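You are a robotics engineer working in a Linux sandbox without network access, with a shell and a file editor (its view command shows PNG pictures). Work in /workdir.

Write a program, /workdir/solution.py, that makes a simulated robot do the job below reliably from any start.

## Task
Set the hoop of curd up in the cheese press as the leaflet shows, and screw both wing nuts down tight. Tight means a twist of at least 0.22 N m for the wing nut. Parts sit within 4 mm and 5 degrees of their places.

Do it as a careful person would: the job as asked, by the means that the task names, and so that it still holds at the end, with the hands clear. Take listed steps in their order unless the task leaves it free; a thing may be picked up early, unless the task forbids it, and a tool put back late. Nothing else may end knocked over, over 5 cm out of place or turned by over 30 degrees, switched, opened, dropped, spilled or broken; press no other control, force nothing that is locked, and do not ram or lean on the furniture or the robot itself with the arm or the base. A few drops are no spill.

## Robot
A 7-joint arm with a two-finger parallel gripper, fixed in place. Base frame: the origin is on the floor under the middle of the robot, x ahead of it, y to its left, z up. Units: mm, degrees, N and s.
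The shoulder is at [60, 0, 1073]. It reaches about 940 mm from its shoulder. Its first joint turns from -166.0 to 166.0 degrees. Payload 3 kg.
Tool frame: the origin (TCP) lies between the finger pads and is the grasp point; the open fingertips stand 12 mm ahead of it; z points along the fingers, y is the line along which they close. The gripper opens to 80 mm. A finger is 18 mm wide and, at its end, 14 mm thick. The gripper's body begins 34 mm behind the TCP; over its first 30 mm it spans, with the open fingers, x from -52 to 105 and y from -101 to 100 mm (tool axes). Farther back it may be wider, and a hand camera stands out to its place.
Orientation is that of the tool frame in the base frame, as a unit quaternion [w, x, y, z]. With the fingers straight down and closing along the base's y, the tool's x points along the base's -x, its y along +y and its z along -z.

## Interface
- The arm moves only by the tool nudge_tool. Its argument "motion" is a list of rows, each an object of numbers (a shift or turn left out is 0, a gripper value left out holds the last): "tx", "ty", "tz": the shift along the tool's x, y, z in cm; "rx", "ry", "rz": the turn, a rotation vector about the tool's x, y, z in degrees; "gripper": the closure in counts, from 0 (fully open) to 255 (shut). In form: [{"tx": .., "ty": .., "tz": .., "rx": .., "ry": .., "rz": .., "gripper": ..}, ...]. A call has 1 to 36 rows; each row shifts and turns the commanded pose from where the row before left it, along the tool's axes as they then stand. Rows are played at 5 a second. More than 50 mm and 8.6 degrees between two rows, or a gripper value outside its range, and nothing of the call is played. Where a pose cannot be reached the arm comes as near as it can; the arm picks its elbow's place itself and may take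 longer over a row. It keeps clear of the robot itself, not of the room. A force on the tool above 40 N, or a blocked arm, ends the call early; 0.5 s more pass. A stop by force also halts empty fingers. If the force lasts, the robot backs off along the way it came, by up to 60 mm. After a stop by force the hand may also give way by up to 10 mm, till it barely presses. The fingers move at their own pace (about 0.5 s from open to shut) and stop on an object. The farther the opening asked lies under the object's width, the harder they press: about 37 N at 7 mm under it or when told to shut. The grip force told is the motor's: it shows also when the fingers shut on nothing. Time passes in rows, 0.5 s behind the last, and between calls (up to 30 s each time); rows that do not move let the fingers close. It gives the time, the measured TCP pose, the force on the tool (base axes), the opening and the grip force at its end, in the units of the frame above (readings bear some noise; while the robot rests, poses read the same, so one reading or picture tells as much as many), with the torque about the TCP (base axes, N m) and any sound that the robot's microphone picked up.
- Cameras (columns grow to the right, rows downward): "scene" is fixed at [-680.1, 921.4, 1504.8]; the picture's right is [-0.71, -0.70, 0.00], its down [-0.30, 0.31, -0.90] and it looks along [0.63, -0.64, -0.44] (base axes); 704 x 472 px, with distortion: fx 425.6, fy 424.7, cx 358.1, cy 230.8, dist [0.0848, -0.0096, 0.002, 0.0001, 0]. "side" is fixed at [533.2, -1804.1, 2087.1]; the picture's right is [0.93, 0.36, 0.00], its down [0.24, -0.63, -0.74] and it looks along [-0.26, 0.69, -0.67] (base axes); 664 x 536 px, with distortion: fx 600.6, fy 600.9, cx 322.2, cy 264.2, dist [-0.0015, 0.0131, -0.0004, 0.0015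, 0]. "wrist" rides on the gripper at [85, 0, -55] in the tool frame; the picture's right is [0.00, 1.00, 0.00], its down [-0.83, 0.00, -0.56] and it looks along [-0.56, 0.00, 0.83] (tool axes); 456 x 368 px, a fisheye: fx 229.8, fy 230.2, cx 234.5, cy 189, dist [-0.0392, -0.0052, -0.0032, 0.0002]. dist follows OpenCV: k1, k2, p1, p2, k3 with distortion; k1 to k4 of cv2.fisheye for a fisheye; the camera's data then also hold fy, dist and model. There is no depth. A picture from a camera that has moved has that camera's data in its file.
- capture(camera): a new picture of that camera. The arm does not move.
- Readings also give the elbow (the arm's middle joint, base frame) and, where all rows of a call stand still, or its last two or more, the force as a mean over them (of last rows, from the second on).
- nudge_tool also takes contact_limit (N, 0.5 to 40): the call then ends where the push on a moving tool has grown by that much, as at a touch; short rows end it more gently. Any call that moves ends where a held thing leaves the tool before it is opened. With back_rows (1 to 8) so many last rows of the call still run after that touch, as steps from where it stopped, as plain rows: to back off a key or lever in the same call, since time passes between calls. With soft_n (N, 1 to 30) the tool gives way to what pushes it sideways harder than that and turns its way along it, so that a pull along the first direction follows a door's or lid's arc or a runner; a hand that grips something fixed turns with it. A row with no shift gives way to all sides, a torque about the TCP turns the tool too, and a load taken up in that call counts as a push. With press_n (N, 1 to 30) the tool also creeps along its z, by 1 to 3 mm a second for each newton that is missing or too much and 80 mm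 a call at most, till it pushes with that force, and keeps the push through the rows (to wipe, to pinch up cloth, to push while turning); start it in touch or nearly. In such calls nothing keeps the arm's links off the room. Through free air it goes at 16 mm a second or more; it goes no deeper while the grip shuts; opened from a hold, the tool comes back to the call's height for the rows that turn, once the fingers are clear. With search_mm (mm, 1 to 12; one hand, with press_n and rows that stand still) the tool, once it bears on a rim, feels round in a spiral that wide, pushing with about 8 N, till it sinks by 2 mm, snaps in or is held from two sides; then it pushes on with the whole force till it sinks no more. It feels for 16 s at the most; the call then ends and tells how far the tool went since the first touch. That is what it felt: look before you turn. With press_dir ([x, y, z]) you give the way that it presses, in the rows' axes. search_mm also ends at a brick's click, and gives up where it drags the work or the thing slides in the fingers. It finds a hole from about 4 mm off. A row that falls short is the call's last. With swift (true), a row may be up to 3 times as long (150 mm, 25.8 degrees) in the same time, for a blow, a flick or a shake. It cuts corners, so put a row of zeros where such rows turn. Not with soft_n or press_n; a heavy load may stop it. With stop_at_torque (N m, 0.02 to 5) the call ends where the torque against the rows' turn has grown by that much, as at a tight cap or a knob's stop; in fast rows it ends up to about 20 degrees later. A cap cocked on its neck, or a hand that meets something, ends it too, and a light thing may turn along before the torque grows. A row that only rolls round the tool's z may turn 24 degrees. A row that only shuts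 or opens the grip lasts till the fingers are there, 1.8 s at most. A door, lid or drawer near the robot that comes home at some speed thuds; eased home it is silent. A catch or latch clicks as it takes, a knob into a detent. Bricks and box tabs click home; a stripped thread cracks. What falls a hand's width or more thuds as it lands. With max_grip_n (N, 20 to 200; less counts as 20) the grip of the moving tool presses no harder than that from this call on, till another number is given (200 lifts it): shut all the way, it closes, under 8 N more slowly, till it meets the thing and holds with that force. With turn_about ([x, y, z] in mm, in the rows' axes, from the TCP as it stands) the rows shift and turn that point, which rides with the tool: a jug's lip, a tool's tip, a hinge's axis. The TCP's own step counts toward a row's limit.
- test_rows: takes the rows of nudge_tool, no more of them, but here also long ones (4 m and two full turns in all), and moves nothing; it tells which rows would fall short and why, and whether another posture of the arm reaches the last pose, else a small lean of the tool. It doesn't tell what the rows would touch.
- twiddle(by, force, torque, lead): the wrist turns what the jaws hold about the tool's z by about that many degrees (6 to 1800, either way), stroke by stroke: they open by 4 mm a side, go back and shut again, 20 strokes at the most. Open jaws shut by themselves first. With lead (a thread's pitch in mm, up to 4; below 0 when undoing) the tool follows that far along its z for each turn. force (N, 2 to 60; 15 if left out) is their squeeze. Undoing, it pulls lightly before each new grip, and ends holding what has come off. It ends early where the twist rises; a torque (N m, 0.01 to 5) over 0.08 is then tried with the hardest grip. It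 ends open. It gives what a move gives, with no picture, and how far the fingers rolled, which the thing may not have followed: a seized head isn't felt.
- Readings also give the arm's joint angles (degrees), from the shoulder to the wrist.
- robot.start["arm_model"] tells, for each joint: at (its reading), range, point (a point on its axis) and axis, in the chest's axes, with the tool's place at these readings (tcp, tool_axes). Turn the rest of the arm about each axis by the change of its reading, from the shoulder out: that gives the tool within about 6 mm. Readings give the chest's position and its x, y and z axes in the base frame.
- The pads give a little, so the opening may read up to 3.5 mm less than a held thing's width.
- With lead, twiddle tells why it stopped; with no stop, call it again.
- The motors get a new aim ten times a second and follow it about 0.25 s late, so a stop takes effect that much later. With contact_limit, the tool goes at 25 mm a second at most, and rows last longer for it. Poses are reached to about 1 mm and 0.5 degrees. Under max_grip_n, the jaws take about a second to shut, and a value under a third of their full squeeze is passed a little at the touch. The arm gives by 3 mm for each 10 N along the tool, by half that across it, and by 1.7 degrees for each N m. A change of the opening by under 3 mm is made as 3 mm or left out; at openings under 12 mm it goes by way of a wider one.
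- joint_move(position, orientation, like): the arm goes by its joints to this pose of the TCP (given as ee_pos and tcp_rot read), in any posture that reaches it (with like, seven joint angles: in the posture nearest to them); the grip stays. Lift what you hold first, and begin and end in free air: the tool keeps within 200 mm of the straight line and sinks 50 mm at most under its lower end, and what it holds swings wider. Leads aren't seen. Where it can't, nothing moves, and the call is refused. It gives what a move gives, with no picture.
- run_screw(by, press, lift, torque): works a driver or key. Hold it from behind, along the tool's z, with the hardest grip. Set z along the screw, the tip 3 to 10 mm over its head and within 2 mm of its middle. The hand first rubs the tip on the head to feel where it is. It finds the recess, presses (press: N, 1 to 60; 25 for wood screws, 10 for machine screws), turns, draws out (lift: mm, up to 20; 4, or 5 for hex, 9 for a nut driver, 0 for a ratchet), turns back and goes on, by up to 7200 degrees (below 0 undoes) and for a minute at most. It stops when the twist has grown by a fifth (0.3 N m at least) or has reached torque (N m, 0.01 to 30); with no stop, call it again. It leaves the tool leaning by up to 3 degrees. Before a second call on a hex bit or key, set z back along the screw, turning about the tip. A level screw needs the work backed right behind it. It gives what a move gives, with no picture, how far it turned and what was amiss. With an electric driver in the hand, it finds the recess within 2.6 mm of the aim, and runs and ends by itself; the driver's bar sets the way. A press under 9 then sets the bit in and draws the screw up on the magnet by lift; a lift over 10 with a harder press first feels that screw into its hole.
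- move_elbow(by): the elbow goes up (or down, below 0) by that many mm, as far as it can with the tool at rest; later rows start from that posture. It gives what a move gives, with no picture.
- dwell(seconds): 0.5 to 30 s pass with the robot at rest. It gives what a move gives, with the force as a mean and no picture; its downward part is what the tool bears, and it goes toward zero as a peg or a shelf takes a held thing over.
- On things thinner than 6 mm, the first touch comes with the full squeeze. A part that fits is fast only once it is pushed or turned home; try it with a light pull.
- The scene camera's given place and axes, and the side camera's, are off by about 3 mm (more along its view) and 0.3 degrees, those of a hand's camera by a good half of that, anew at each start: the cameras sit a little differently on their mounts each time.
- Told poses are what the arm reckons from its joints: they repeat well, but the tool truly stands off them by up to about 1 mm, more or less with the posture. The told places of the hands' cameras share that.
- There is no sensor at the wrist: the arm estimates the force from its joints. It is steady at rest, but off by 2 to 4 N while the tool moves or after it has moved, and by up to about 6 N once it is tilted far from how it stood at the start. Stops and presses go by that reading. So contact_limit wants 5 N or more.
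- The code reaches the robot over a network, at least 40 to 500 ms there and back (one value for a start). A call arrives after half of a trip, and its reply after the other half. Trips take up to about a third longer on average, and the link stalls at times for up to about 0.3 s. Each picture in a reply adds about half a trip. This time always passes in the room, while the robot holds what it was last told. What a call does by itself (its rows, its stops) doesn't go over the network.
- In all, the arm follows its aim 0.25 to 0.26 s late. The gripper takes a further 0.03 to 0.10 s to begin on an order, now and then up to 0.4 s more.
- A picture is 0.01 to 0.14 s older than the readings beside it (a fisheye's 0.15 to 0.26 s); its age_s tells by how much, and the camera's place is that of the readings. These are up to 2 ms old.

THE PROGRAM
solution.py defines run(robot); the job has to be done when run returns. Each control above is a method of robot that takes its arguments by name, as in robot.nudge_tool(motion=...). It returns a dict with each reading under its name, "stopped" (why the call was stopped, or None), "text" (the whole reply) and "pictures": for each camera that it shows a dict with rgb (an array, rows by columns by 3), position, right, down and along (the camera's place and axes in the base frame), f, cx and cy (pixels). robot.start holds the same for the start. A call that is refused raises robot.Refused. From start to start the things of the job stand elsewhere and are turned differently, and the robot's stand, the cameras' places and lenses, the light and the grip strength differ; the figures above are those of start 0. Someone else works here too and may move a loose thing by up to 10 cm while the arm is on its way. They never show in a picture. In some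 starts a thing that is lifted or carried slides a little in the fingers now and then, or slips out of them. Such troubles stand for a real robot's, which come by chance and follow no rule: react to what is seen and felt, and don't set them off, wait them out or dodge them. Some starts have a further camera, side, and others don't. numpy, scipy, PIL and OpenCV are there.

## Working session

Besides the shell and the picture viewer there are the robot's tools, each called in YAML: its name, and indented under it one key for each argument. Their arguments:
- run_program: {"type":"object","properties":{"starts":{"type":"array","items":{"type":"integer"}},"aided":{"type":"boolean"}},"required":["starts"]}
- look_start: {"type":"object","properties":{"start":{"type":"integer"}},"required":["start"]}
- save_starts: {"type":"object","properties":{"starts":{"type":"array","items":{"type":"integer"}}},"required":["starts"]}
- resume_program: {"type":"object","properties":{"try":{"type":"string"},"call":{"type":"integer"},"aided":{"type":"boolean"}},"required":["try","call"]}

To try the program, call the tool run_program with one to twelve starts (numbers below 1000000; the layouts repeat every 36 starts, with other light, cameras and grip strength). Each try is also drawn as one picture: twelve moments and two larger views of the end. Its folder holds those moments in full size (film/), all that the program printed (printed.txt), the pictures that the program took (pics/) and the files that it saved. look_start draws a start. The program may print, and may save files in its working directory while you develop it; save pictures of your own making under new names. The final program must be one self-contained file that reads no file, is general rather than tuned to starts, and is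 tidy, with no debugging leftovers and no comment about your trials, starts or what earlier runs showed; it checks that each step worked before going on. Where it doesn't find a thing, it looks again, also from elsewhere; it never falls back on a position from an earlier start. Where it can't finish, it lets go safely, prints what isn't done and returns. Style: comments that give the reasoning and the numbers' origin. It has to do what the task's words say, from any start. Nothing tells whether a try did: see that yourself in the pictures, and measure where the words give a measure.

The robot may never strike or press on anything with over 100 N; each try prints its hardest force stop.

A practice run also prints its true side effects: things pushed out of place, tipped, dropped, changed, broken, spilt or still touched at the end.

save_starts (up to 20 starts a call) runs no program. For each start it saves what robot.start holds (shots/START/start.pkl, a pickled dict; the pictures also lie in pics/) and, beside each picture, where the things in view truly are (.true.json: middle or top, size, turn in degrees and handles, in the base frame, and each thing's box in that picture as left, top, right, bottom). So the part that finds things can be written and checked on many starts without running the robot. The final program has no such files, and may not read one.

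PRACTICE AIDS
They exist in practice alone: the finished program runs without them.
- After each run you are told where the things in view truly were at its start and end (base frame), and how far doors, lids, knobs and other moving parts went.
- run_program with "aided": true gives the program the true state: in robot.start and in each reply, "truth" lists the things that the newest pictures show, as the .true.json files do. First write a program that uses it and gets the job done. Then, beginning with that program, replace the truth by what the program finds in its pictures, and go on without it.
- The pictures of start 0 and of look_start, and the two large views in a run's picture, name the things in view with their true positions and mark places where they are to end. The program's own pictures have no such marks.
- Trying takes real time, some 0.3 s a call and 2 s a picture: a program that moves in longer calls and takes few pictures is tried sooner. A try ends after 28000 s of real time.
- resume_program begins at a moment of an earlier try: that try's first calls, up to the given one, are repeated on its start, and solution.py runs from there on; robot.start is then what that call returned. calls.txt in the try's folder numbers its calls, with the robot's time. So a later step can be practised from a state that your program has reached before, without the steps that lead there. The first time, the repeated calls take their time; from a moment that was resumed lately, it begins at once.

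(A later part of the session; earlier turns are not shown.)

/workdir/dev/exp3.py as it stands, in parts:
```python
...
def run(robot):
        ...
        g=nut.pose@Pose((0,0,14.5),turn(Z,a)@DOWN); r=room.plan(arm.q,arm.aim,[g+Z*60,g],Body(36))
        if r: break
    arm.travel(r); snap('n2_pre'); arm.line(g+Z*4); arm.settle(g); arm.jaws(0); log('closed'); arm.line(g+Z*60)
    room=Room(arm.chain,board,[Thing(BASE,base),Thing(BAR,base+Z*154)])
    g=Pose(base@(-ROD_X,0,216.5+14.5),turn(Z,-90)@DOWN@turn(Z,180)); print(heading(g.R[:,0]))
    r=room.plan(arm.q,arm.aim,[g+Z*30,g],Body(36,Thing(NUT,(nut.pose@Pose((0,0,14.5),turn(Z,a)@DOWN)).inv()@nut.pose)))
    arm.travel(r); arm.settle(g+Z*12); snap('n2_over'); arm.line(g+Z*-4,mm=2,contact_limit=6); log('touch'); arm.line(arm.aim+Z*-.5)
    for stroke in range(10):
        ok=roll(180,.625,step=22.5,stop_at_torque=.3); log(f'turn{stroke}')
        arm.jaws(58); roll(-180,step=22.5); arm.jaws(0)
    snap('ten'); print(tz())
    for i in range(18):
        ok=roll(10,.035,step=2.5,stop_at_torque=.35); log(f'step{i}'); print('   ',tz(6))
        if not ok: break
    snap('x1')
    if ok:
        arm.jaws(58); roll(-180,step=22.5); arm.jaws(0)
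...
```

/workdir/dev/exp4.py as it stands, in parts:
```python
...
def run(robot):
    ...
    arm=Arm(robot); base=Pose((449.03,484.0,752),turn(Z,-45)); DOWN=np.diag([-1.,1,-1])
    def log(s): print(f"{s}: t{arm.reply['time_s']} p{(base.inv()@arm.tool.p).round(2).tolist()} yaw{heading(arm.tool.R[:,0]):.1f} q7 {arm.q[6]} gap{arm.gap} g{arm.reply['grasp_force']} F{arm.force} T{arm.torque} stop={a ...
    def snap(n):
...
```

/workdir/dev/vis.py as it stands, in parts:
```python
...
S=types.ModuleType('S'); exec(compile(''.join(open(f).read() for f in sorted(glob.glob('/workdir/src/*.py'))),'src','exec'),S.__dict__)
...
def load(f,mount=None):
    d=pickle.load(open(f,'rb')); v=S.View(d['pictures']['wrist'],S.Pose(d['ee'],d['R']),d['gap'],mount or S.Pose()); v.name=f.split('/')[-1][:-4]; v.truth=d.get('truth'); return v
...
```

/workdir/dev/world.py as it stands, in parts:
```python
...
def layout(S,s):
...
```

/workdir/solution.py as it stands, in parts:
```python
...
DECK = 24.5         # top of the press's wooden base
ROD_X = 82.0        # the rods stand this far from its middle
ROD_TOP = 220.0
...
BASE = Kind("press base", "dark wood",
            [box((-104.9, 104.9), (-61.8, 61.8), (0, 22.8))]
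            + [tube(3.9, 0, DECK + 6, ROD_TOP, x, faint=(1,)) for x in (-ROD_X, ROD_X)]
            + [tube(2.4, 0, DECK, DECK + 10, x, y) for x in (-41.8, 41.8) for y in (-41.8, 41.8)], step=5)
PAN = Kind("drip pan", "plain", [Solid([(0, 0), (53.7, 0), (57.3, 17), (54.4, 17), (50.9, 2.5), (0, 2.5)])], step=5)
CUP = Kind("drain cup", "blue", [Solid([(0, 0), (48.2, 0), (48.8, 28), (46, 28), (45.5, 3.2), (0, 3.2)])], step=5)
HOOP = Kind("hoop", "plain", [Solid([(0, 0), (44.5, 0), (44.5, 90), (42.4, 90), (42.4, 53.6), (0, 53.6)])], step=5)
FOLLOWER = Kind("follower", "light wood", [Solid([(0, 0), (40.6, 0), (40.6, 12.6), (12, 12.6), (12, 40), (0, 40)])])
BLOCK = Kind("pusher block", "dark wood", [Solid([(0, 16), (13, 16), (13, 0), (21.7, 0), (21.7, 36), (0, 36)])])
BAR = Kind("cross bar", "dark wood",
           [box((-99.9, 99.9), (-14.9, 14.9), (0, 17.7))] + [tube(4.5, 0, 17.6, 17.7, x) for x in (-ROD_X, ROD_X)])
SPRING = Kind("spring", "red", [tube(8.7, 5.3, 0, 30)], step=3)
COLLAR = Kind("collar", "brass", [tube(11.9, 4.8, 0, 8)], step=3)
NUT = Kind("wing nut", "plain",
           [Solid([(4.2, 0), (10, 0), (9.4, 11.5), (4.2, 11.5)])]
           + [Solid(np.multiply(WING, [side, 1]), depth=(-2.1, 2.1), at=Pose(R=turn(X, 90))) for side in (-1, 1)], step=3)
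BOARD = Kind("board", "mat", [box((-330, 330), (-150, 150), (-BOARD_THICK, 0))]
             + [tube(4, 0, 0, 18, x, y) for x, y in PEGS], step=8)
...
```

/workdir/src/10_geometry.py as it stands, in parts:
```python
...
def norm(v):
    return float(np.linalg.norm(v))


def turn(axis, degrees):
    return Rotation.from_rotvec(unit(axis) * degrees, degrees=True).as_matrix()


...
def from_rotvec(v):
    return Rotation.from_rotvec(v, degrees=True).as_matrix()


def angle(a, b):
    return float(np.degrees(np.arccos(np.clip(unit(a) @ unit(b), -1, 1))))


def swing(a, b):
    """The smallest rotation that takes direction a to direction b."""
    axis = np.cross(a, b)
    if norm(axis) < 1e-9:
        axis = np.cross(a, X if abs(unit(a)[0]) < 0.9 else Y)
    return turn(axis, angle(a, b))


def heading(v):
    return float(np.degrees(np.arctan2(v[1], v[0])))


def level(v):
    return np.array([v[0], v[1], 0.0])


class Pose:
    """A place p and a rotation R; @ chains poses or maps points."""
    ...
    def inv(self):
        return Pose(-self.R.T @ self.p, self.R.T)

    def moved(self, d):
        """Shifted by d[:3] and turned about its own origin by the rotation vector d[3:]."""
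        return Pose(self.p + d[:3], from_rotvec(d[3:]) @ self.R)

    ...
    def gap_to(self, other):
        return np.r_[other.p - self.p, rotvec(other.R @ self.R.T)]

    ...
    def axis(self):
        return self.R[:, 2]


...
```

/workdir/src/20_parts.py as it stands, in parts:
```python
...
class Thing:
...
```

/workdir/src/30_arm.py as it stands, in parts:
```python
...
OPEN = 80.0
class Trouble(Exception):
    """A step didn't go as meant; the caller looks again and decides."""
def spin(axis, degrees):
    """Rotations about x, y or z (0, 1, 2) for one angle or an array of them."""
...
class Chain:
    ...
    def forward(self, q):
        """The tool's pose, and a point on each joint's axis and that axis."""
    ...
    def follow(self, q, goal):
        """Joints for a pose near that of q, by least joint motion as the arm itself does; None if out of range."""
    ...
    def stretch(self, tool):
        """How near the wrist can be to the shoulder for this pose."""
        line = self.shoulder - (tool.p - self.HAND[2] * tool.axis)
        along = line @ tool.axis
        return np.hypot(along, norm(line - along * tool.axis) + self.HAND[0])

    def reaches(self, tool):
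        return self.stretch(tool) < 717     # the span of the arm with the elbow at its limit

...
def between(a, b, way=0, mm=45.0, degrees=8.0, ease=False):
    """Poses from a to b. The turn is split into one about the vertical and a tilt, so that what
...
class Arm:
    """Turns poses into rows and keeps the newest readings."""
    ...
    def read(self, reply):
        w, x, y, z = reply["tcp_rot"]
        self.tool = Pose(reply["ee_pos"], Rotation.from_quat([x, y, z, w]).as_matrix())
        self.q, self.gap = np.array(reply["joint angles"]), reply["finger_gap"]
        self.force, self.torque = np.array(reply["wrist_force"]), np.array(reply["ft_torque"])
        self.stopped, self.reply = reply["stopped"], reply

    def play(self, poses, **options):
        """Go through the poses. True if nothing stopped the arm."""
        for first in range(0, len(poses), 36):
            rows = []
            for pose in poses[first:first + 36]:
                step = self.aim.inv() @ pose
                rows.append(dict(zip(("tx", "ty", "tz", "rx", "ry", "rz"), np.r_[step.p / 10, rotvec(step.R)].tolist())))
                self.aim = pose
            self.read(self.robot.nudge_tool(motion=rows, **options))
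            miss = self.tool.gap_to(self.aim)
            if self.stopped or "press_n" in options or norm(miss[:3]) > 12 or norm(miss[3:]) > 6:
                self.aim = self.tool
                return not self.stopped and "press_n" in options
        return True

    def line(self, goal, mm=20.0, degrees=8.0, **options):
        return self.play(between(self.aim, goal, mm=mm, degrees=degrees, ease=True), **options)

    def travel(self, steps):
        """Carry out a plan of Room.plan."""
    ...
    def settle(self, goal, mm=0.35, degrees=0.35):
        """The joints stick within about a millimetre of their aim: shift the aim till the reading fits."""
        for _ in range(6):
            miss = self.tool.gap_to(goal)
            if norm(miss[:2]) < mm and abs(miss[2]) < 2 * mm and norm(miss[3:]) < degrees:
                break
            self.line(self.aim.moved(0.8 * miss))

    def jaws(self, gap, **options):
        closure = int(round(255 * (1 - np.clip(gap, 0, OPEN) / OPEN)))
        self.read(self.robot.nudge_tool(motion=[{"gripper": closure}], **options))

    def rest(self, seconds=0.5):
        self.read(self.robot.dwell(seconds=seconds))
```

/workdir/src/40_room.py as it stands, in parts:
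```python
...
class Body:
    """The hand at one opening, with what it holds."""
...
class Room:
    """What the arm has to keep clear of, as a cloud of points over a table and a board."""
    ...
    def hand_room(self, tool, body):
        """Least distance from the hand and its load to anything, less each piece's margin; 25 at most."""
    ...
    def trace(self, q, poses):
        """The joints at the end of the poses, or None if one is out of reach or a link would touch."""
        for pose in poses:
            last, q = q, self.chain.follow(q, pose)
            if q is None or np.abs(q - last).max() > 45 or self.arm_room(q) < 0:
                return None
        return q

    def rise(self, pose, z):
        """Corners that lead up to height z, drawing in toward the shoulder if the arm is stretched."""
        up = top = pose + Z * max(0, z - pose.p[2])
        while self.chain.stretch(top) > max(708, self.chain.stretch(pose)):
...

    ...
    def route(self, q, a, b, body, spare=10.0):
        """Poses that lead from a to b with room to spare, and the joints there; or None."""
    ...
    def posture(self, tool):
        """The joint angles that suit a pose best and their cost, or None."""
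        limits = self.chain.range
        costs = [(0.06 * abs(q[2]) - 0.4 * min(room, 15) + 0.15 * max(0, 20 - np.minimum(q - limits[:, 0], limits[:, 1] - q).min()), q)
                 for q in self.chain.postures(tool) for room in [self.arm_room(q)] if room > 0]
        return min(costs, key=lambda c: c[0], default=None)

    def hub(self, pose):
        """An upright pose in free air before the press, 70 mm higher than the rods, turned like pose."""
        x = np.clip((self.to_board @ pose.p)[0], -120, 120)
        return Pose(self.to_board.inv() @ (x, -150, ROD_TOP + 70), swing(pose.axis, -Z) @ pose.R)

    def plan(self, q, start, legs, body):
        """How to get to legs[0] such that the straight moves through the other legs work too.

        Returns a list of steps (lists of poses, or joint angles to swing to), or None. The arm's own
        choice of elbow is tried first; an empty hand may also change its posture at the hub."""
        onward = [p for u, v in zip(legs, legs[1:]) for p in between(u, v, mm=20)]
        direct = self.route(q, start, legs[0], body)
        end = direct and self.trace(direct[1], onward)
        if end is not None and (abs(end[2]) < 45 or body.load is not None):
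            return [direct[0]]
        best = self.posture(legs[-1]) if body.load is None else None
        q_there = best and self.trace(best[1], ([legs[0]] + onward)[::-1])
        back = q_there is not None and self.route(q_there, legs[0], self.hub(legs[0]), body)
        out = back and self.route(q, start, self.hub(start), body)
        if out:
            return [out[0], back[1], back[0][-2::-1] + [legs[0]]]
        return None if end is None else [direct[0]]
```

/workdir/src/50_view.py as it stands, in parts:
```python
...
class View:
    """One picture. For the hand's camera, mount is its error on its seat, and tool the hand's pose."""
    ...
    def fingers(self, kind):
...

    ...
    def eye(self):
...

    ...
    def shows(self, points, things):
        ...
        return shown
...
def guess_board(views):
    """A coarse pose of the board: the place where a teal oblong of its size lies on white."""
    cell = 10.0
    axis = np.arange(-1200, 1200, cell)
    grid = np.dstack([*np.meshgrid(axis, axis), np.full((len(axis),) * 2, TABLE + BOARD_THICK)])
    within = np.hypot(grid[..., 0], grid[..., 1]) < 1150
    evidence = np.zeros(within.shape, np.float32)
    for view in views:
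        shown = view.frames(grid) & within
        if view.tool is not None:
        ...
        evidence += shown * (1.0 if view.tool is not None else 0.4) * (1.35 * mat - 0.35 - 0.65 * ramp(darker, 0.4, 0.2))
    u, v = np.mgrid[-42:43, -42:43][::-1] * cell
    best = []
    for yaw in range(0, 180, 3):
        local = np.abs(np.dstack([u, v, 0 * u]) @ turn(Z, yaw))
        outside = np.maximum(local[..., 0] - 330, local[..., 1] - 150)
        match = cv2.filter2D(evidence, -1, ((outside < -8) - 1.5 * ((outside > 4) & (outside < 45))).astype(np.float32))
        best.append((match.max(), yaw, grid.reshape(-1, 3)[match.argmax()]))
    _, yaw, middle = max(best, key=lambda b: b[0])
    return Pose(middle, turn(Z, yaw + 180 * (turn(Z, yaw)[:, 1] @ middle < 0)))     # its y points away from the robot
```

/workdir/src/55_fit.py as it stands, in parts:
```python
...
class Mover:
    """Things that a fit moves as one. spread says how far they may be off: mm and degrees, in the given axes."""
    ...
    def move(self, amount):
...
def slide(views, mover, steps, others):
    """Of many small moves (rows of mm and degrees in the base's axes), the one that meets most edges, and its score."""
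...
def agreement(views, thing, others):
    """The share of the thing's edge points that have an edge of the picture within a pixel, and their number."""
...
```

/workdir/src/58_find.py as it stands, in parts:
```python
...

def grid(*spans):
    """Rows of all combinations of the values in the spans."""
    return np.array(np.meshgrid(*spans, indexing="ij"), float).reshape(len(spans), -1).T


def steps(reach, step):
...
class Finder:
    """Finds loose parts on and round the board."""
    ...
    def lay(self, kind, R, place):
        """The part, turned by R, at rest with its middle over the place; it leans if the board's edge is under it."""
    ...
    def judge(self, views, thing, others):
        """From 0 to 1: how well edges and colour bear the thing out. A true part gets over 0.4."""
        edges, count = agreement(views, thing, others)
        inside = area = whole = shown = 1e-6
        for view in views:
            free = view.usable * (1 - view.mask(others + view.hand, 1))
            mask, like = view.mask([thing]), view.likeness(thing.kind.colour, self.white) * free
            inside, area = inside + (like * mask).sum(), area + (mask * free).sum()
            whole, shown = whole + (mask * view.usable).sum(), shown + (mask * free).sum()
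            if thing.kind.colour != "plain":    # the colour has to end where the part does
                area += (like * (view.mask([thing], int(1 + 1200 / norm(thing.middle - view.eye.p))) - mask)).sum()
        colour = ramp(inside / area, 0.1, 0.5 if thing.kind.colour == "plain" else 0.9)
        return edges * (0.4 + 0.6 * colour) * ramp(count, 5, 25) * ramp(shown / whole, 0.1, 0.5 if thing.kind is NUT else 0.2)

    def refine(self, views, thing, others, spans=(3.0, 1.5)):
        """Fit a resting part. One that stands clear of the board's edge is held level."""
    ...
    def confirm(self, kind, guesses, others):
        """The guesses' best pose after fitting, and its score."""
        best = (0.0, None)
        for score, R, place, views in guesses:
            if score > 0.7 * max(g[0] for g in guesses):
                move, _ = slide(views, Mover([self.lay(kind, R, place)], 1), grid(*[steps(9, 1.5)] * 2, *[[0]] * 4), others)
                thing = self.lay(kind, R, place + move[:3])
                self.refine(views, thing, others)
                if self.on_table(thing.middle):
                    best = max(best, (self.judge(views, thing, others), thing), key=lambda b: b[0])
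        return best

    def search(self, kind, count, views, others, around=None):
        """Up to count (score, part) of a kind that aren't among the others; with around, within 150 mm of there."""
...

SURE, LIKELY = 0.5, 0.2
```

```bash
cd /workdir; python3 - <<'E'
s=open('/workdir/src/58_find.py').read()
s=s.replace("""        best = (0.0, None)
        for score, R, place, views in guesses:""","""        fitted = [(0.0, 0.0, None)]
        for score, R, place, views in guesses:""")
s=s.replace("""                    best = max(best, (self.judge(views, thing, others), thing), key=lambda b: b[0])
        return best
""","""                    # Of two poses that fit alike the one that explains more wins: so the block's socket counts.
                    score = self.judge(views, thing, others)
                    fitted.append(((score - LIKELY) * np.sqrt(agreement(views, thing, others)[1]), score, thing))
        return max(fitted, key=lambda f: f[0])[1:]
""")
s=s.replace("\n\nSURE, LIKELY = 0.5, 0.2\n","").replace("def grid(","SURE, LIKELY = 0.5, 0.2     # scores of Finder.judge: true parts get 0.4 to 0.85, clutter seldom over 0.3\n\n\ndef grid(")
s=s.replace(" A true part gets over 0.4.","")
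open('/workdir/src/58_find.py','w').write(s)
s=open('/workdir/src/50_view.py').read()
s=s.replace('''"""A coarse pose of the board: the place where a teal oblong of its size lies on white."""''','''"""A coarse pose of the board, as a teal oblong of its size on white; None if too little of one shows."""''')
s=s.replace("""    _, yaw, middle = max(best, key=lambda b: b[0])
""","""    score, yaw, middle = max(best, key=lambda b: b[0])
    if score < 250:     # in cells: an eighth of the mat
        return None
""")
open('/workdir/src/50_view.py','w').write(s)
s=open('/workdir/src/30_arm.py').read()
s=s.replace('''    def play(self, poses, **options):
        """Go through the poses. True if nothing stopped the arm."""
        for first in range(0, len(poses), 36):
            rows = []
            for pose in poses[first:first + 36]:
''','''    def play(self, poses, **options):
        """Go through the poses; a number among them is an opening for the jaws. True if nothing stopped the arm."""
        for first in range(0, len(poses), 36):
            rows = []
            for pose in poses[first:first + 36]:
                if not isinstance(pose, Pose):
                    rows.append({"gripper": int(round(255 * (1 - np.clip(pose, 0, OPEN) / OPEN)))})
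                    continue
''')
a=s.index("    def jaws(");b=s.index("    def rest(")
s=s[:a]+'''    def jaws(self, gap):
        self.play([gap])

    def roll(self, degrees, step, sink=0.0):
        """Poses that roll the tool about its own z from its aim, and sink it along that."""
        count = int(np.ceil(abs(degrees) / step))
        return [self.aim @ Pose(Z * sink * i / count, spin(2, degrees * i / count)) for i in range(1, count + 1)]

'''+s[b:]
s=s.replace("""        for _ in range(6):
            miss""","""        for _ in range(5):
            miss""")
open('/workdir/src/30_arm.py','w').write(s)
s=open('/workdir/src/40_room.py').read()
a=s.index("        Returns a list of steps")
s=s[:a]+'''        Returns a list of steps (lists of poses, or joint angles to swing to) and the joints at the last
        leg; or None. The arm's own choice of elbow is tried first, then a change of posture at the hub."""
        onward = [p for u, v in zip(legs, legs[1:]) for p in between(u, v, mm=20)]
        direct = self.route(q, start, legs[0], body)
        end = direct and self.trace(direct[1], onward)
        if end is not None and (abs(end[2]) < 45 or body.load is not None):
            return [direct[0]], end
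        best = self.posture(legs[-1]) if body.load is None or repose else None
        q_there = best and self.trace(best[1], ([legs[0]] + onward)[::-1])
        back = q_there is not None and self.route(q_there, legs[0], self.hub(legs[0], body), body)
        out = back and self.route(q, start, self.hub(start, body), body)
        if out:
            return [out[0], back[1], back[0][-2::-1] + [legs[0]]], best[1]
        return None if end is None else ([direct[0]], end)

    def clear(self, legs, body):
        """The hand's least room on the straight moves through the legs; below 0 if it touches or is out of reach."""
        room = 25.0
        for pose in [legs[0]] + [p for u, v in zip(legs, legs[1:]) for p in between(u, v, mm=12)]:
            room = min(room, self.hand_room(pose, body)) if self.chain.reaches(pose) else -1.0
            if room < 0:
                break
        return room
'''
s=s.replace("def plan(self, q, start, legs, body):","def plan(self, q, start, legs, body, repose=False):")
s=s.replace('''    def hub(self, pose):
        """An upright pose in free air before the press, 70 mm higher than the rods, turned like pose."""
        x = np.clip((self.to_board @ pose.p)[0], -120, 120)
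        return Pose(self.to_board.inv() @ (x, -150, ROD_TOP + 70), swing(pose.axis, -Z) @ pose.R)''','''    def hub(self, pose, body):
        """An upright pose in free air before the press, with fingers and load 60 mm over the rods, turned like pose."""
        x = np.clip((self.to_board @ pose.p)[0], -120, 120)
        hang = 12 if body.load is None else max(12, body.load[:, 2].max())
        return Pose(self.to_board.inv() @ (x, -150, ROD_TOP + 60 + hang), swing(pose.axis, -Z) @ pose.R)''')
open('/workdir/src/40_room.py','w').write(s)
E
cat > src/60_grips.py <<'E'


# ---------------------------------------------------------------- grips and seats

DOWN = np.diag([-1.0, 1, -1])       # the tool pointing straight down
PAD = 4.0                           # the middle of the pads lies this far ahead of the TCP
HUB_GRIP = Pose(Z * 14.5, DOWN)     # on a nut: wings along the tool's x, fingertips 2.5 mm over its underside


class Grip:
    """The tool's pose in a part's axes. Grips that differ only by a turn about the part's axis share a family."""

    def __init__(self, tool, width, cost, family):
        self.tool, self.width, self.cost, self.family = tool, width, cost, family
        self.release = width + 10


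@functools.cache
def grips(kind):
    found = []

    def add(pads, width, pitches, turns=range(0, 360, 15), backs=(0,), rolls=(0,), cost=0.0, frame=np.eye(3)):
        """The pads' middle at a point; the tool pitched about the closing line, drawn back and rolled."""
        for pitch, back, roll in itertools.product(pitches, backs, rolls):
            R = frame @ spin(0, roll) @ DOWN @ spin(1, pitch)
            tool, family = Pose(np.array(pads) - (PAD + back) * R[:, 2], R), len(found)
            price = cost + 0.08 * abs(pitch) + 0.5 * back + 0.5 * abs(roll - rolls[0])
            found.extend(Grip(Pose(R=spin(2, a)) @ tool, width, price, family) for a in turns)

    slight, any_pitch = (0, -10, 10, -20, 20, 30), range(-130, 131, 10)
    if kind is PAN:         # its wall leans out by 12 degrees, and the pan hangs level only if the pads do too
        add((0, 55.4, 15), 4, slight, rolls=(-12,))
        add((0, -55.4, 15), 4, slight, rolls=(12,))
    elif kind in (CUP, HOOP):
        wall, height = (47.3, 26) if kind is CUP else (43.4, 80)
        for side in (-1, 1):
            add((0, side * wall, height), 3, slight)
    elif kind is FOLLOWER:
        add((0, 0, 29), 24, range(-50, 61, 10))
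    elif kind is BLOCK:
        add((0, 0, 25), 43.4, any_pitch, backs=(0, 5))
    elif kind is BAR:       # off its middle, so that the hand passes the rod and the fingers miss the hoop
        for x, cost in ((-38, 0), (-30, 2), (-48, 2)):
            add((x, 0, 11.5), 29.6, (0, -10, 10), turns=(0, 180), cost=cost)
    elif kind is SPRING:
        add((0, 0, 20), 17.6, any_pitch, backs=(0, 4, 6, 8))
        add((0, 0, 21), 17.6, slight, rolls=(0, -8, 8), cost=1)
        add((0, 0, 15), 30, range(-40, 41, 10), turns=(0, 180), backs=(5, 7), cost=SHIFT_ONLY, frame=spin(0, 90))
    elif kind is COLLAR:
        add((0, 0, 3), 23.6, any_pitch, backs=(0, 3, 6, 8))
    else:
        add((0, 0, 10.5), 19.6, range(-40, 51, 10), turns=(0, 180), backs=(0, 3))
        for grip in found:  # a leaning hand can't turn the nut, and has to let go of it on the rod
            grip.cost += 8 * (angle(grip.tool.axis, -Z) > 1)
        add((0, 0, 16.5), 46.6, any_pitch, turns=(0, 180), backs=(0, 3, 5, 7), rolls=(0, -7, 7), cost=25, frame=spin(2, 90))
    return found


SHIFT_ONLY = 100.0      # the cost of grips that serve only to move a part to a better place


class Seat:
    """Where a part goes: the pose of its underside, and how far over that it starts to engage."""

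    def __init__(self, kind, pose, depth=0.0, in_press=True):
        self.kind, self.pose, self.depth, self.in_press = kind, pose, depth, in_press

    def turned(self, degrees):
        middle = self.pose @ self.kind.middle
        return Pose(middle, spin(2, degrees)) @ Pose(-middle) @ self.pose

    def legs(self, tool):
        """Where the tool hovers before it lowers the part, and where it draws back to afterwards."""
        return tool + Z * (self.depth + (9 if self.in_press else 25)), tool + tool.axis * -45

    def options(self, room, grip, held, now):
        """(cost, tool pose) for the ways to turn the hand in which it can set the part down, the best first."""
        found = []
        for degrees in range(0, 360, 180 if self.kind is BAR and self.in_press else 15):
            tool = self.turned(degrees) @ held.inv()
            hover, away = self.legs(tool)
            if tool.axis[2] < 0.1:
                clear = room.clear([tool, away], Body(grip.release))
                clear = min(clear, room.clear([tool, hover], Body(grip.width))) if clear >= 0 else clear
                if clear >= 0:
                    found.append((0.02 * norm(now.gap_to(tool)[3:]) - 0.6 * min(clear, 6)
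                                  + 0.05 * max(0, room.chain.stretch(hover) - 660), tool))
        return sorted(found, key=lambda f: f[0])


# The leaflet's order. Heights are over the board, by touch: of the part's underside in its seat, and of
# the rim, knob or rod end that it first meets. Last comes the part that it has to be centred on.
STEPS = [(PAN, 0, DECK, 35, None), (CUP, 0, 29, 42, None), (HOOP, 0, 34, 57, CUP), (FOLLOWER, 0, 94, 124, HOOP),
         (BLOCK, 0, 118, 134, FOLLOWER), (BAR, 0, 154, ROD_TOP, None)] \
    + [(kind, x, z, ROD_TOP, None) for kind, z in ((SPRING, 172), (COLLAR, 202), (NUT, 216.5)) for x in (ROD_X, -ROD_X)]
E
cat > src/70_scene.py <<'E'


# ---------------------------------------------------------------- what is where

# Places to look from, in the board's axes: x, y, height and turn of the tool. The first three cover the
# top; their turns and the jaws' openings differ, which lets the camera's error on its seat be told apart.
LOOKOUTS = [(-190, -85, 270, 30, 50), (20, -85, 270, 0, 80), (265, -85, 270, -30, 25),
            (300, -30, 200, -70, 80), (-260, -30, 240, 60, 80), (130, -140, 270, 25, 80), (-90, -140, 270, -25, 80),
            (230, 40, 290, 50, 80), (-190, 40, 290, -50, 80)]
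PARTS = [HOOP, CUP, PAN, BAR, FOLLOWER, BLOCK, SPRING, COLLAR, NUT]     # large ones first: they hide the others


class Scene:
    """Looks, and keeps track of the press, of what sits in it and of the loose parts."""

    def __init__(self, robot, arm):
        self.robot, self.arm, self.mount = robot, arm, Pose()
        self.board = self.finder = self.base = None
        self.stack, self.loose = [], []

    @property
    def press(self):
        return [self.base] + self.stack

    def room(self, without=None):
        return Room(self.arm.chain, self.board, [t for t in self.press + self.loose if t is not without])

    def look(self):
        self.arm.rest()     # the picture is up to a quarter of a second old
        return View(self.robot.capture(camera="wrist")["pictures"]["wrist"], self.arm.tool, self.arm.gap, self.mount)

    def look_from(self, lookouts):
        views = []
        for x, y, z, yaw, gap in lookouts:
            pose = self.board.pose @ Pose((x, y, z), spin(2, 90 + yaw) @ DOWN)
            plan = self.room().plan(self.arm.q, self.arm.aim, [pose], Body(self.arm.gap))
            if plan:
                self.arm.travel(plan[0])
                self.arm.jaws(gap)
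                views.append(self.look())
        return views

    def overview(self):
        near_right = (self.board.pose.inv() @ self.arm.tool.p)[0] > 20
        return self.look_from(LOOKOUTS[2::-1] if near_right else LOOKOUTS[:3])

    def begin(self):
        """Find the board and the press, correct the camera's seat, and find the parts."""
        arm = self.arm
        views = [View(p, arm.tool if name == "wrist" else None, arm.gap) for name, p in self.robot.start["pictures"].items()]
        pose = guess_board(views)
        for degrees in (70, -140, -70):
            if pose is None:
                arm.play(arm.roll(degrees, 15))
                views.append(self.look())
                pose = guess_board(views)
        if pose is None:
            raise Trouble("the parts board isn't in sight")
        # Until the press is seen, the hand keeps higher than its rods and clear of the board's middle.
        self.board, self.base = Thing(BOARD, pose), Thing(BASE, pose)
        views = self.overview()
        self.board.pose = guess_board(views) or pose
        board = Mover([self.board], 1)
        board.move(slide(views, board, grid(steps(16, 2), steps(16, 2), [0], [0], [0], steps(2, 1)), [])[0])
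        mount = Mover([Thing(FINGER, Pose())], (1.5, 1.5, 2, 0.2, 0.2, 0.2), centre=np.zeros(3))
        level_spread = (5, 5, 0.15, 0.02, 0.02, 1)
        fit(views, [Mover([self.board], level_spread)], [], (6, 4, 2), mount)
        self.mount, self.finder = mount.things[0].pose, Finder(self.board, views)
        for more in [[]] + [[lookout] for lookout in LOOKOUTS[3:]]:
            views += self.look_from(more)
            found = self.finder.search(BASE, 1, views, [])
            if found and found[0][0] > 0.35:
                break
        else:
            raise Trouble("the press isn't in sight")
        self.base = found[0][1]
        self.take_stock(views)
        fit(views, [Mover([self.board], level_spread), Mover([self.base], level_spread)], self.loose, (2, 1.5), mount)
        self.mount = mount.things[0].pose

    def take_stock(self, views, kinds=PARTS):
        """Search the pictures for the parts that are unaccounted for."""
        for kind in kinds:
            missing = sum(step[0] is kind for step in STEPS) - sum(t.kind is kind for t in self.stack + self.loose)
            if missing > 0:
                self.loose += [thing for _, thing in self.finder.search(kind, missing, views, self.press + self.loose)]

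    def survey(self):
        """Look over the whole top anew, as after a slip."""
        views = self.overview()
        self.sight_press(views[len(views) // 2:][:1])
        self.loose = []
        self.take_stock(views)
        return views

    def wanted(self, kind):
        """The loose parts of a kind; if none is known, look for them from one place after another."""
        views = []
        for lookout in [None] + LOOKOUTS[3:]:
            if not any(t.kind is kind for t in self.loose):
                views += self.look_from([lookout]) if lookout else self.survey()
                self.take_stock(views, [kind])
        return [t for t in self.loose if t.kind is kind]

    def relocate(self, thing, view):
        """Check a loose part in a close picture, and its neighbours: any of them may have been moved.

        Returns the part at its present place, or None if it is gone."""
        others = [t for t in self.press + self.loose if t is not thing]
        self.loose.remove(thing)
        same = Thing(thing.kind, thing.pose)
        self.finder.refine([view], same, others, (5, 3, 1.5))
        found = [(self.finder.judge([view], same, others), same)]
        if found[0][0] < SURE + 0.1 or thing.kind is BLOCK:
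            found += [(score - 0.03 * (thing.kind is not BLOCK), t)
                      for score, t in self.finder.search(thing.kind, 1, [view], others, thing.middle)]
        score, thing = found[-1] if thing.kind is BLOCK and found[-1][0] > SURE else max(found, key=lambda f: f[0])
        if score < 0.33:
            return None
        for old in [t for t in self.loose if norm(t.middle - thing.middle) < 220 and view.shows(t.middle[None], self.press)[0]]:
            others = [t for t in self.press + self.loose + [thing] if t is not old]
            new = Thing(old.kind, old.pose)
            self.finder.refine([view], new, others)
            if self.finder.judge([view], new, others) < LIKELY:
                for score, new in self.finder.search(old.kind, 1, [view], others, old.middle):
                    old.pose = new.pose if score > SURE else old.pose
        self.loose.append(thing)
        return thing

    def move_press(self, pose):
        step = pose @ self.base.pose.inv()
        for thing in self.press:
            thing.pose = step @ thing.pose

    def sight_press(self, views, others=()):
        """Fit the press, with all that sits in it, to the pictures. True if they bear it out.

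        Its height and tilt are a little free too: they take up the arm's own error in this posture."""
        others = list(others) + self.loose
        before = Pose(level(self.base.pose.p) + Z * self.board.pose.p[2], spin(2, heading(self.base.pose.R[:, 0])))
        for anew in (False, True):
            self.move_press(before)
            for _, found in self.finder.search(BASE, 1, views, others, before.p) if anew else ():
                self.move_press(found.pose @ Pose(R=spin(2, 180 * (found.pose.R[:, 0] @ before.R[:, 0] < 0))))
            fit(views, [Mover(self.press, (3, 3, 0.7, 0.1, 0.1, 1.5), centre=self.base.pose @ (0, 0, 100))], others, (6, 3, 1.5))
            hits = [agreement(views, t, [o for o in self.press + others if o is not t]) for t in self.press]
            if sum(share * count for share, count in hits) > 0.35 * sum(count for _, count in hits) > 0:
                return True
        self.move_press(before)
        return False

    def sight_held(self, view, held):
        """The held part as the picture shows it, in the base's axes, and its score.

        Between the pads it can slide along the tool's x and z, and pivot about the closing line."""
        tool, thin = view.tool, held.kind in (PAN, CUP, HOOP)
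        spread = (2, 0.8, 2, 2.5, 3, 2) if thin else (2, 0.3, 2, 0.5, 3, 0.5)
        moves = grid(steps(7, 1), [0], steps(10, 1), [0], steps(14, 2), [0]) @ np.kron(np.eye(2), tool.R.T)
        best = (0.0, None)
        for searching in (False, True):
            thing = Thing(held.kind, tool @ held.pose)
            mover = Mover([thing], 1, centre=tool @ (PAD * Z))
            for _ in range(2 * searching):
                mover.move(slide([view], mover, moves, [])[0])
            fit([view], [Mover([thing], spread, tool.R, tool @ (PAD * Z))], [], (4, 2, 1.5))
            best = max(best, (self.finder.judge([view], thing, []) - 0.05 * searching + 1e-6, thing), key=lambda b: b[0])
        return best[1], best[0]

    def sight_seated(self, view, thing):
        """Fit a part that stands in the press. Its score."""
        others = [t for t in self.press if t is not thing]
        height, tilt = (1.5, 2.5) if thing.kind is NUT else (1.0, 0.7)
        if thing.kind is NUT:   # it may stand at any turn, and anywhere down the thread
            tries = [Thing(NUT, thing.pose @ Pose(R=spin(2, degrees))) for degrees in range(0, 180, 10)]
            slid = [slide([view], Mover([t], 1), grid(steps(1, 1), steps(1, 1), steps(7, 0.7), [0], [0], [0]), others) for t in tries]
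            best = int(np.argmax([score for _, score in slid]))
            thing.pose = tries[best].pose + slid[best][0][:3]
        sideways = 0.3 if thing.kind is NUT else 1.5
        fit([view], [Mover([thing], (sideways, sideways, height, tilt, tilt, 5), centre=thing.pose.p)], others, (4, 2, 1.5))
        return self.finder.judge([view], thing, others)
E
cat > src/80_job.py <<'E'


# ---------------------------------------------------------------- the job

TOUCH = 6           # N; the force reading is off by up to 4 N while the arm moves
PITCH = 1.25        # mm per turn of the rods' M8 thread
FREE_RUN = 1980     # degrees; a nut meets its collar after 6.5 mm, or 1870 degrees, and binds 290 later
TIGHT = 0.42        # N m as read: the 0.22 asked, and the reading is off by up to 0.17


class Job:
    def __init__(self, robot):
        self.arm = Arm(robot)
        self.scene = Scene(robot, self.arm)
        self.held = self.grip = None    # the part in the hand, in the tool's axes, and how it is held
        self.done = []

    # ------------------------------------------------------------ choosing

    def seat(self, step):
        kind, x, z, entry, host = step
        pose = self.scene.base.pose @ Pose((x, 0, z))
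        for thing in self.scene.stack:
            if thing.kind is host:
                pose = pose + level(thing.pose.p - pose.p)
        return Seat(kind, pose, entry - z)

    def rests(self, thing, rest):
        """Seats on free spots of the mat, near the robot, for a part tilted so."""
        scene, R = self.scene, spin(0, rest)
        spots = scene.board.pose @ grid(steps(240, 40), [-100, -65], [0])
        free = scene.room(thing).tree.query(spots + Z * 20)[0] - thing.kind.radius
        order = np.argsort(np.linalg.norm(spots - self.arm.chain.shoulder, axis=1) - 6 * np.minimum(free, 45))
        return [Seat(thing.kind, scene.finder.lay(thing.kind, R, spots[i]).pose, in_press=False) for i in order[:2] if free[i] > 8]

    def carry_plan(self, room, q, start, grip, held, seat, repose=False):
        """The tool's pose at the seat and the steps that lead to the hover over it, or None."""
        body, plans = Body(grip.width, held), []
        for cost, tool in seat.options(room, grip, held.pose, start)[:10]:
            plan = room.posture(tool) and room.plan(q, start, [seat.legs(tool)[0], tool], body, repose)
            if plan and room.trace(plan[1], between(tool, seat.legs(tool)[1], mm=20)) is not None:
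                plans.append((plan[1][6], tool, plan[0]))
                # A nut has to be turned a good way before the first change of grip.
                if held.kind is not NUT or plan[1][6] < -20:
                    break
        return min(plans, key=lambda p: p[0])[1:] if plans else None

    def holds(self, thing, room, shifting):
        """(grip, opening, pose to look from, pose to grip at) for the ways to take a part, roughly the best first."""
        now, ranked = self.arm.aim, []
        for grip in grips(thing.kind):
            R = thing.pose.R @ grip.tool.R
            if R[2, 2] < -0.4 and abs(R[2, 1]) < 0.35 and (shifting or grip.cost < SHIFT_ONLY):
                turned = np.degrees(np.arccos(np.clip((np.sum(R * now.R) - 1) / 2, -1, 1)))
                ranked.append((grip.cost + 0.08 * np.degrees(np.arccos(-R[2, 2].clip(-1, 1))) + 0.025 * turned
                               + 2 * (turned > 12), grip))
        ranked.sort(key=lambda r: r[0])
        waiting = []
        for cost, grip in ranked + [(np.inf, None)]:
            while waiting and waiting[0][0] <= cost:
                yield waiting.pop(0)[1]
            tool = grip and thing.pose @ grip.tool
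            for extra, gap, back in () if not (grip and room.chain.reaches(tool)) else (
                    (0, grip.width + 17, -tool.axis), (1, grip.width + 17, Z), (3, grip.width + 9, -tool.axis), (4, grip.width + 9, Z)):
                legs = [tool + back * 55, tool]
                clear = room.clear(legs[::-1], Body(gap))
                if clear >= 0:
                    strain = 0.05 * max(0, room.chain.stretch(tool) - 680)
                    waiting.append((cost + extra + strain + 1.2 * max(0, 3.5 - clear), (grip, gap, *legs)))
                    waiting.sort(key=lambda w: w[0])
                    break

    def choose(self, thing, seats):
        """A way to take the part that also lets the hand set it into one of the seats: (hold, seat, steps) or None."""
        room, rest = self.scene.room(), self.scene.room(thing)
        usable, planned = {}, 0
        for hold in self.holds(thing, room, not all(s.in_press for s in seats)):
            grip, gap, before, tool = hold
            held = Thing(thing.kind, grip.tool.inv())
            if grip.family not in usable:
                usable[grip.family] = [s for s in seats if any(rest.posture(t) for _, t in s.options(rest, grip, held.pose, tool))]
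            lifted = self.lifted(rest, tool)
            if usable[grip.family] and rest.clear([tool, lifted], Body(grip.width)) >= 0 and room.posture(tool):
                plan = room.plan(self.arm.q, self.arm.aim, [before, tool, lifted], Body(min(gap, self.arm.gap)))
                for seat in usable[grip.family] if plan else ():
                    if self.carry_plan(rest, plan[1], lifted, grip, held, seat, planned > 3):
                        return hold, seat, plan[0]
                planned += 1
                if planned > 12:
                    break
        return None

    @staticmethod
    def lifted(room, tool):
        """40 mm up, which clears the pegs; at full stretch it draws in toward the shoulder on the way."""
        return room.rise(tool, tool.p[2] + 40)[-1]

    def decide(self, things, step):
        """(part, hold, seat, steps): straight into the press if that can be done, else to a better place on the mat."""
        for rest in (None, 0, 90):
            for thing in things:
                choice = self.choose(thing, [self.seat(step)] if rest is None else self.rests(thing, rest)) \
                    if rest != 90 or thing.tilt > 45 else None
                if choice:
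                    return (thing, *choice)
        raise Trouble(f"no way to grip the {step[0].name}")

    # ------------------------------------------------------------ taking and setting down

    def pick(self, step):
        """Take a part for this step, and tell where it is to go."""
        arm, scene, seen = self.arm, self.scene, None
        for _ in range(7):
            things = [seen] if seen else sorted(scene.wanted(step[0]), key=lambda t: t.tilt > 45)
            if not things:
                raise Trouble(f"the {step[0].name} isn't in sight")
            thing, (grip, gap, before, tool), seat, plan = self.decide(things, step)
            near = arm.aim.gap_to(before)
            if gap < arm.gap - 3:
                arm.jaws(gap)
            arm.travel(plan)
            if gap > arm.gap + 3:
                arm.jaws(gap)
            if thing is seen and norm(near[:3]) < 25 and norm(near[3:]) < 25:
                break
            seen = scene.relocate(thing, scene.look())
        else:
            raise Trouble(f"the {step[0].name} isn't where it was seen")
        self.approach(tool)
        arm.jaws(0)
        scene.loose.remove(thing)
        self.held, self.grip = Thing(thing.kind, arm.tool.inv() @ thing.pose), grip
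        self.check_grip(gap)
        if not arm.line(self.lifted(scene.room(), arm.aim), mm=10):
            self.check_grip(gap)
            raise Trouble(f"stopped while lifting: {arm.stopped}")
        self.check_grip(gap)
        return seat

    def approach(self, tool):
        """Go to a grip with open jaws, ready to stop at a touch."""
        arm, start = self.arm, self.arm.aim
        for _ in range(2):      # a stop in free air is the force reading's noise, so try once more
            if arm.line(tool, mm=5, contact_limit=TOUCH):
                return arm.settle(tool, 0.8, 1.0)
            if norm(arm.tool.p - tool.p) < 3:       # a fingertip on the table
                return arm.line(arm.aim + Z * 0.8)
        arm.line(start)
        raise Trouble("the fingers met something on their way to a grip")

    def check_grip(self, gap=None):
        """The opening reads up to 3.5 mm under the width of what is held, and 0 on nothing."""
        if not max(self.grip.width - 4, 1.0) < self.arm.gap < self.grip.width + 3:
            name, self.held = self.held.kind.name, None
            self.arm.jaws(gap or self.grip.release)
            raise Trouble(f"the {name} isn't in the fingers")

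    def line_up(self, step, seat):
        """Carry the part to the hover over its seat and centre it by sight. Returns the tool's pose at the seat."""
        arm, scene, tool = self.arm, self.scene, None
        for _ in range(5):
            room = scene.room()
            if tool is None or room.clear([tool, seat.legs(tool)[0]], Body(self.grip.width)) < -1.5:
                choice = self.carry_plan(room, arm.q, arm.aim, self.grip, self.held, seat) \
                    or self.carry_plan(room, arm.q, arm.aim, self.grip, self.held, seat, True)
                if not choice:
                    raise Trouble(f"no way to bring the {seat.kind.name} to its place")
                tool = choice[0]
                try:
                    arm.travel(choice[1])
                finally:
                    self.check_grip()
            else:
                arm.line(seat.legs(tool)[0])
                self.check_grip()
            view = scene.look()
            thing, score = scene.sight_held(view, self.held)
            if score > LIKELY:
                self.held.pose = view.tool.inv() @ thing.pose
            if seat.in_press:
                if not scene.sight_press([view], [thing]):
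                    raise Trouble("the press isn't where it was")
                seat = self.seat(step)
            now = view.tool @ self.held.pose
            turns = (0, 180) if seat.kind is BAR and seat.in_press else [heading(self.flat_turn(now.R @ seat.pose.R.T))]
            tool = min((seat.turned(a) @ self.held.pose.inv() for a in turns), key=lambda t: norm(view.tool.gap_to(t)[3:]))
            off = view.tool.gap_to(seat.legs(tool)[0])
            if norm(off[:3]) < 5 and norm(off[3:]) < 4 or not seat.in_press:
                return tool, seat
        raise Trouble(f"the {seat.kind.name} doesn't keep still in the fingers")

    @staticmethod
    def flat_turn(R):
        """Where the x axis points after the part of a rotation that goes about the vertical."""
        return swing(R[:, 2], Z) @ R[:, 0]

    def lower(self, tool, seat):
        """Lower the part till it bears. True if that is at the height of its seat."""
        arm = self.arm
        if seat.in_press:
            arm.line(tool + Z * (seat.depth + 4))
            arm.settle(tool + Z * (seat.depth + 4), 0.3, 0.2 if seat.kind is BAR else 0.5)
        searched = False
        for limit in (TOUCH, TOUCH, TOUCH + 3, TOUCH + 4):
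            arm.line(arm.aim + Z * (tool.p[2] - 4 - arm.tool.p[2]), mm=3, contact_limit=limit)
            self.check_grip()
            over = arm.tool.p[2] - tool.p[2]
            if over < (min(3.0, 0.5 * seat.depth) if seat.in_press else 5):
                return True
            if abs(over - seat.depth) < 4.5 and seat.in_press and not searched:
                searched = True
                arm.play([arm.aim] * 2, press_n=TOUCH, search_mm=4, press_dir=(arm.aim.R.T @ -Z).tolist())
        return False

    def set_down(self, step, seat):
        """Bring the held part to rest in a seat. The hand still holds it."""
        for _ in range(3):
            tool, seat = self.line_up(step, seat)
            if self.lower(tool, seat):
                return seat
            self.arm.line(self.arm.aim + Z * (seat.legs(tool)[0].p[2] - self.arm.aim.p[2]), mm=8)
        raise Trouble(f"the {seat.kind.name} doesn't go into its place")

    def let_go(self, seat):
        """Open the hand and draw it back. Returns the part where it was left."""
        arm = self.arm
        thing = Thing(seat.kind, arm.tool @ self.held.pose)
        thing.pose = Pose(level(thing.pose.p) + Z * seat.pose.p[2], swing(thing.pose.axis, seat.pose.axis) @ thing.pose.R) \
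            if seat.in_press else thing.pose
        self.held = None
        arm.line(arm.aim + Z * 0.7)     # so that the pads don't drag on it
        arm.jaws(self.grip.release)
        arm.line(seat.legs(arm.aim)[1], mm=10)
        return thing

    def verify(self, step, thing):
        """Look at a part that was left in the press, and enter it there if it sits right."""
        scene = self.scene
        view = scene.look()
        scene.sight_press([view], [thing])
        score = scene.sight_seated(view, thing)
        off = thing.pose.p - scene.base.pose @ (step[1], 0, step[2])
        if score < LIKELY or norm(off[:2]) > 3.8 or abs(off[2]) > 3.5 or thing.tilt > (15 if thing.kind is NUT else 4):
            if score > 0.35:
                scene.loose.append(thing)
            raise Trouble(f"the {thing.kind.name} doesn't sit right")
        scene.stack.append(thing)

    def put_in(self, step):
        """One step of the leaflet; a part that can't go straight in is first set down on the mat."""
        for _ in range(4):
            seat = self.set_down(step, self.pick(step))
            if not seat.in_press:
                self.scene.loose.append(self.let_go(seat))
            elif step[0] is NUT:
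                return self.start_nut(step, seat)
            else:
                return self.verify(step, self.let_go(seat))
        raise Trouble(f"the {step[0].name} stays out of reach")

    # ------------------------------------------------------------ the nuts

    def grip_nut(self, nut):
        """Take a nut that stands on a rod by its hub, from above."""
        arm, scene = self.arm, self.scene
        for looked in (False, True):
            rod = scene.base.pose @ (np.sign((scene.base.pose.inv() @ nut.pose.p)[0]) * ROD_X, 0, ROD_TOP)
            upright = Pose(level(rod) + Z * nut.pose.p[2], spin(2, heading(nut.pose.R[:, 0])))
            room = scene.room(nut)
            tools = [upright @ Pose(R=spin(2, a)) @ HUB_GRIP for a in (0, 180)]
            plans = [(plan[1][6], tool, plan[0]) for tool in tools
                     for plan in [scene.room().plan(arm.q, arm.aim, [tool + Z * 40, tool], Body(arm.gap))] if plan]
            if not plans or room.clear([tools[0]], Body(58)) < 0:
                raise Trouble("no way to a nut on its rod")
            _, tool, plan = min(plans, key=lambda p: norm(arm.aim.gap_to(p[1])[3:]) if looked else abs(p[0] + 100))
            arm.travel(plan)
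            if not looked:
                arm.jaws(58)
                view = scene.look()
                scene.sight_press([view])
                if scene.sight_seated(view, nut) < LIKELY:
                    scene.stack.remove(nut)
                    raise Trouble("a nut isn't on its rod")
        self.approach(tool)
        arm.settle(tool)
        arm.jaws(0)

    def wind(self, degrees, step, limit):
        """Turn the held nut, in half turns with a change of grip between. Tells how far, if the twist stopped it."""
        arm, turned = self.arm, 0.0
        while turned < degrees - 1:
            if arm.q[6] > 45:   # the wrist's last joint ends at 119 degrees; at 58 mm the jaws pass the wings
                back = arm.roll(-180, 22.5)
                if not arm.play([58] + back + [back[-1], 0]) or not 15 < arm.gap < 30:
                    raise Trouble("the hand lost the nut")
            stroke, before = min(degrees - turned, 36 * step, 70 - arm.q[6]), arm.tool
            if not arm.play(arm.roll(stroke, step, PITCH * stroke / 360), stop_at_torque=limit):
                return turned + max(0.0, -heading(self.flat_turn(arm.tool.R @ before.R.T)))
            turned += stroke
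        return None

    def leave_nut(self, nut):
        arm = self.arm
        nut.pose = arm.tool @ HUB_GRIP.inv()
        arm.jaws(58)
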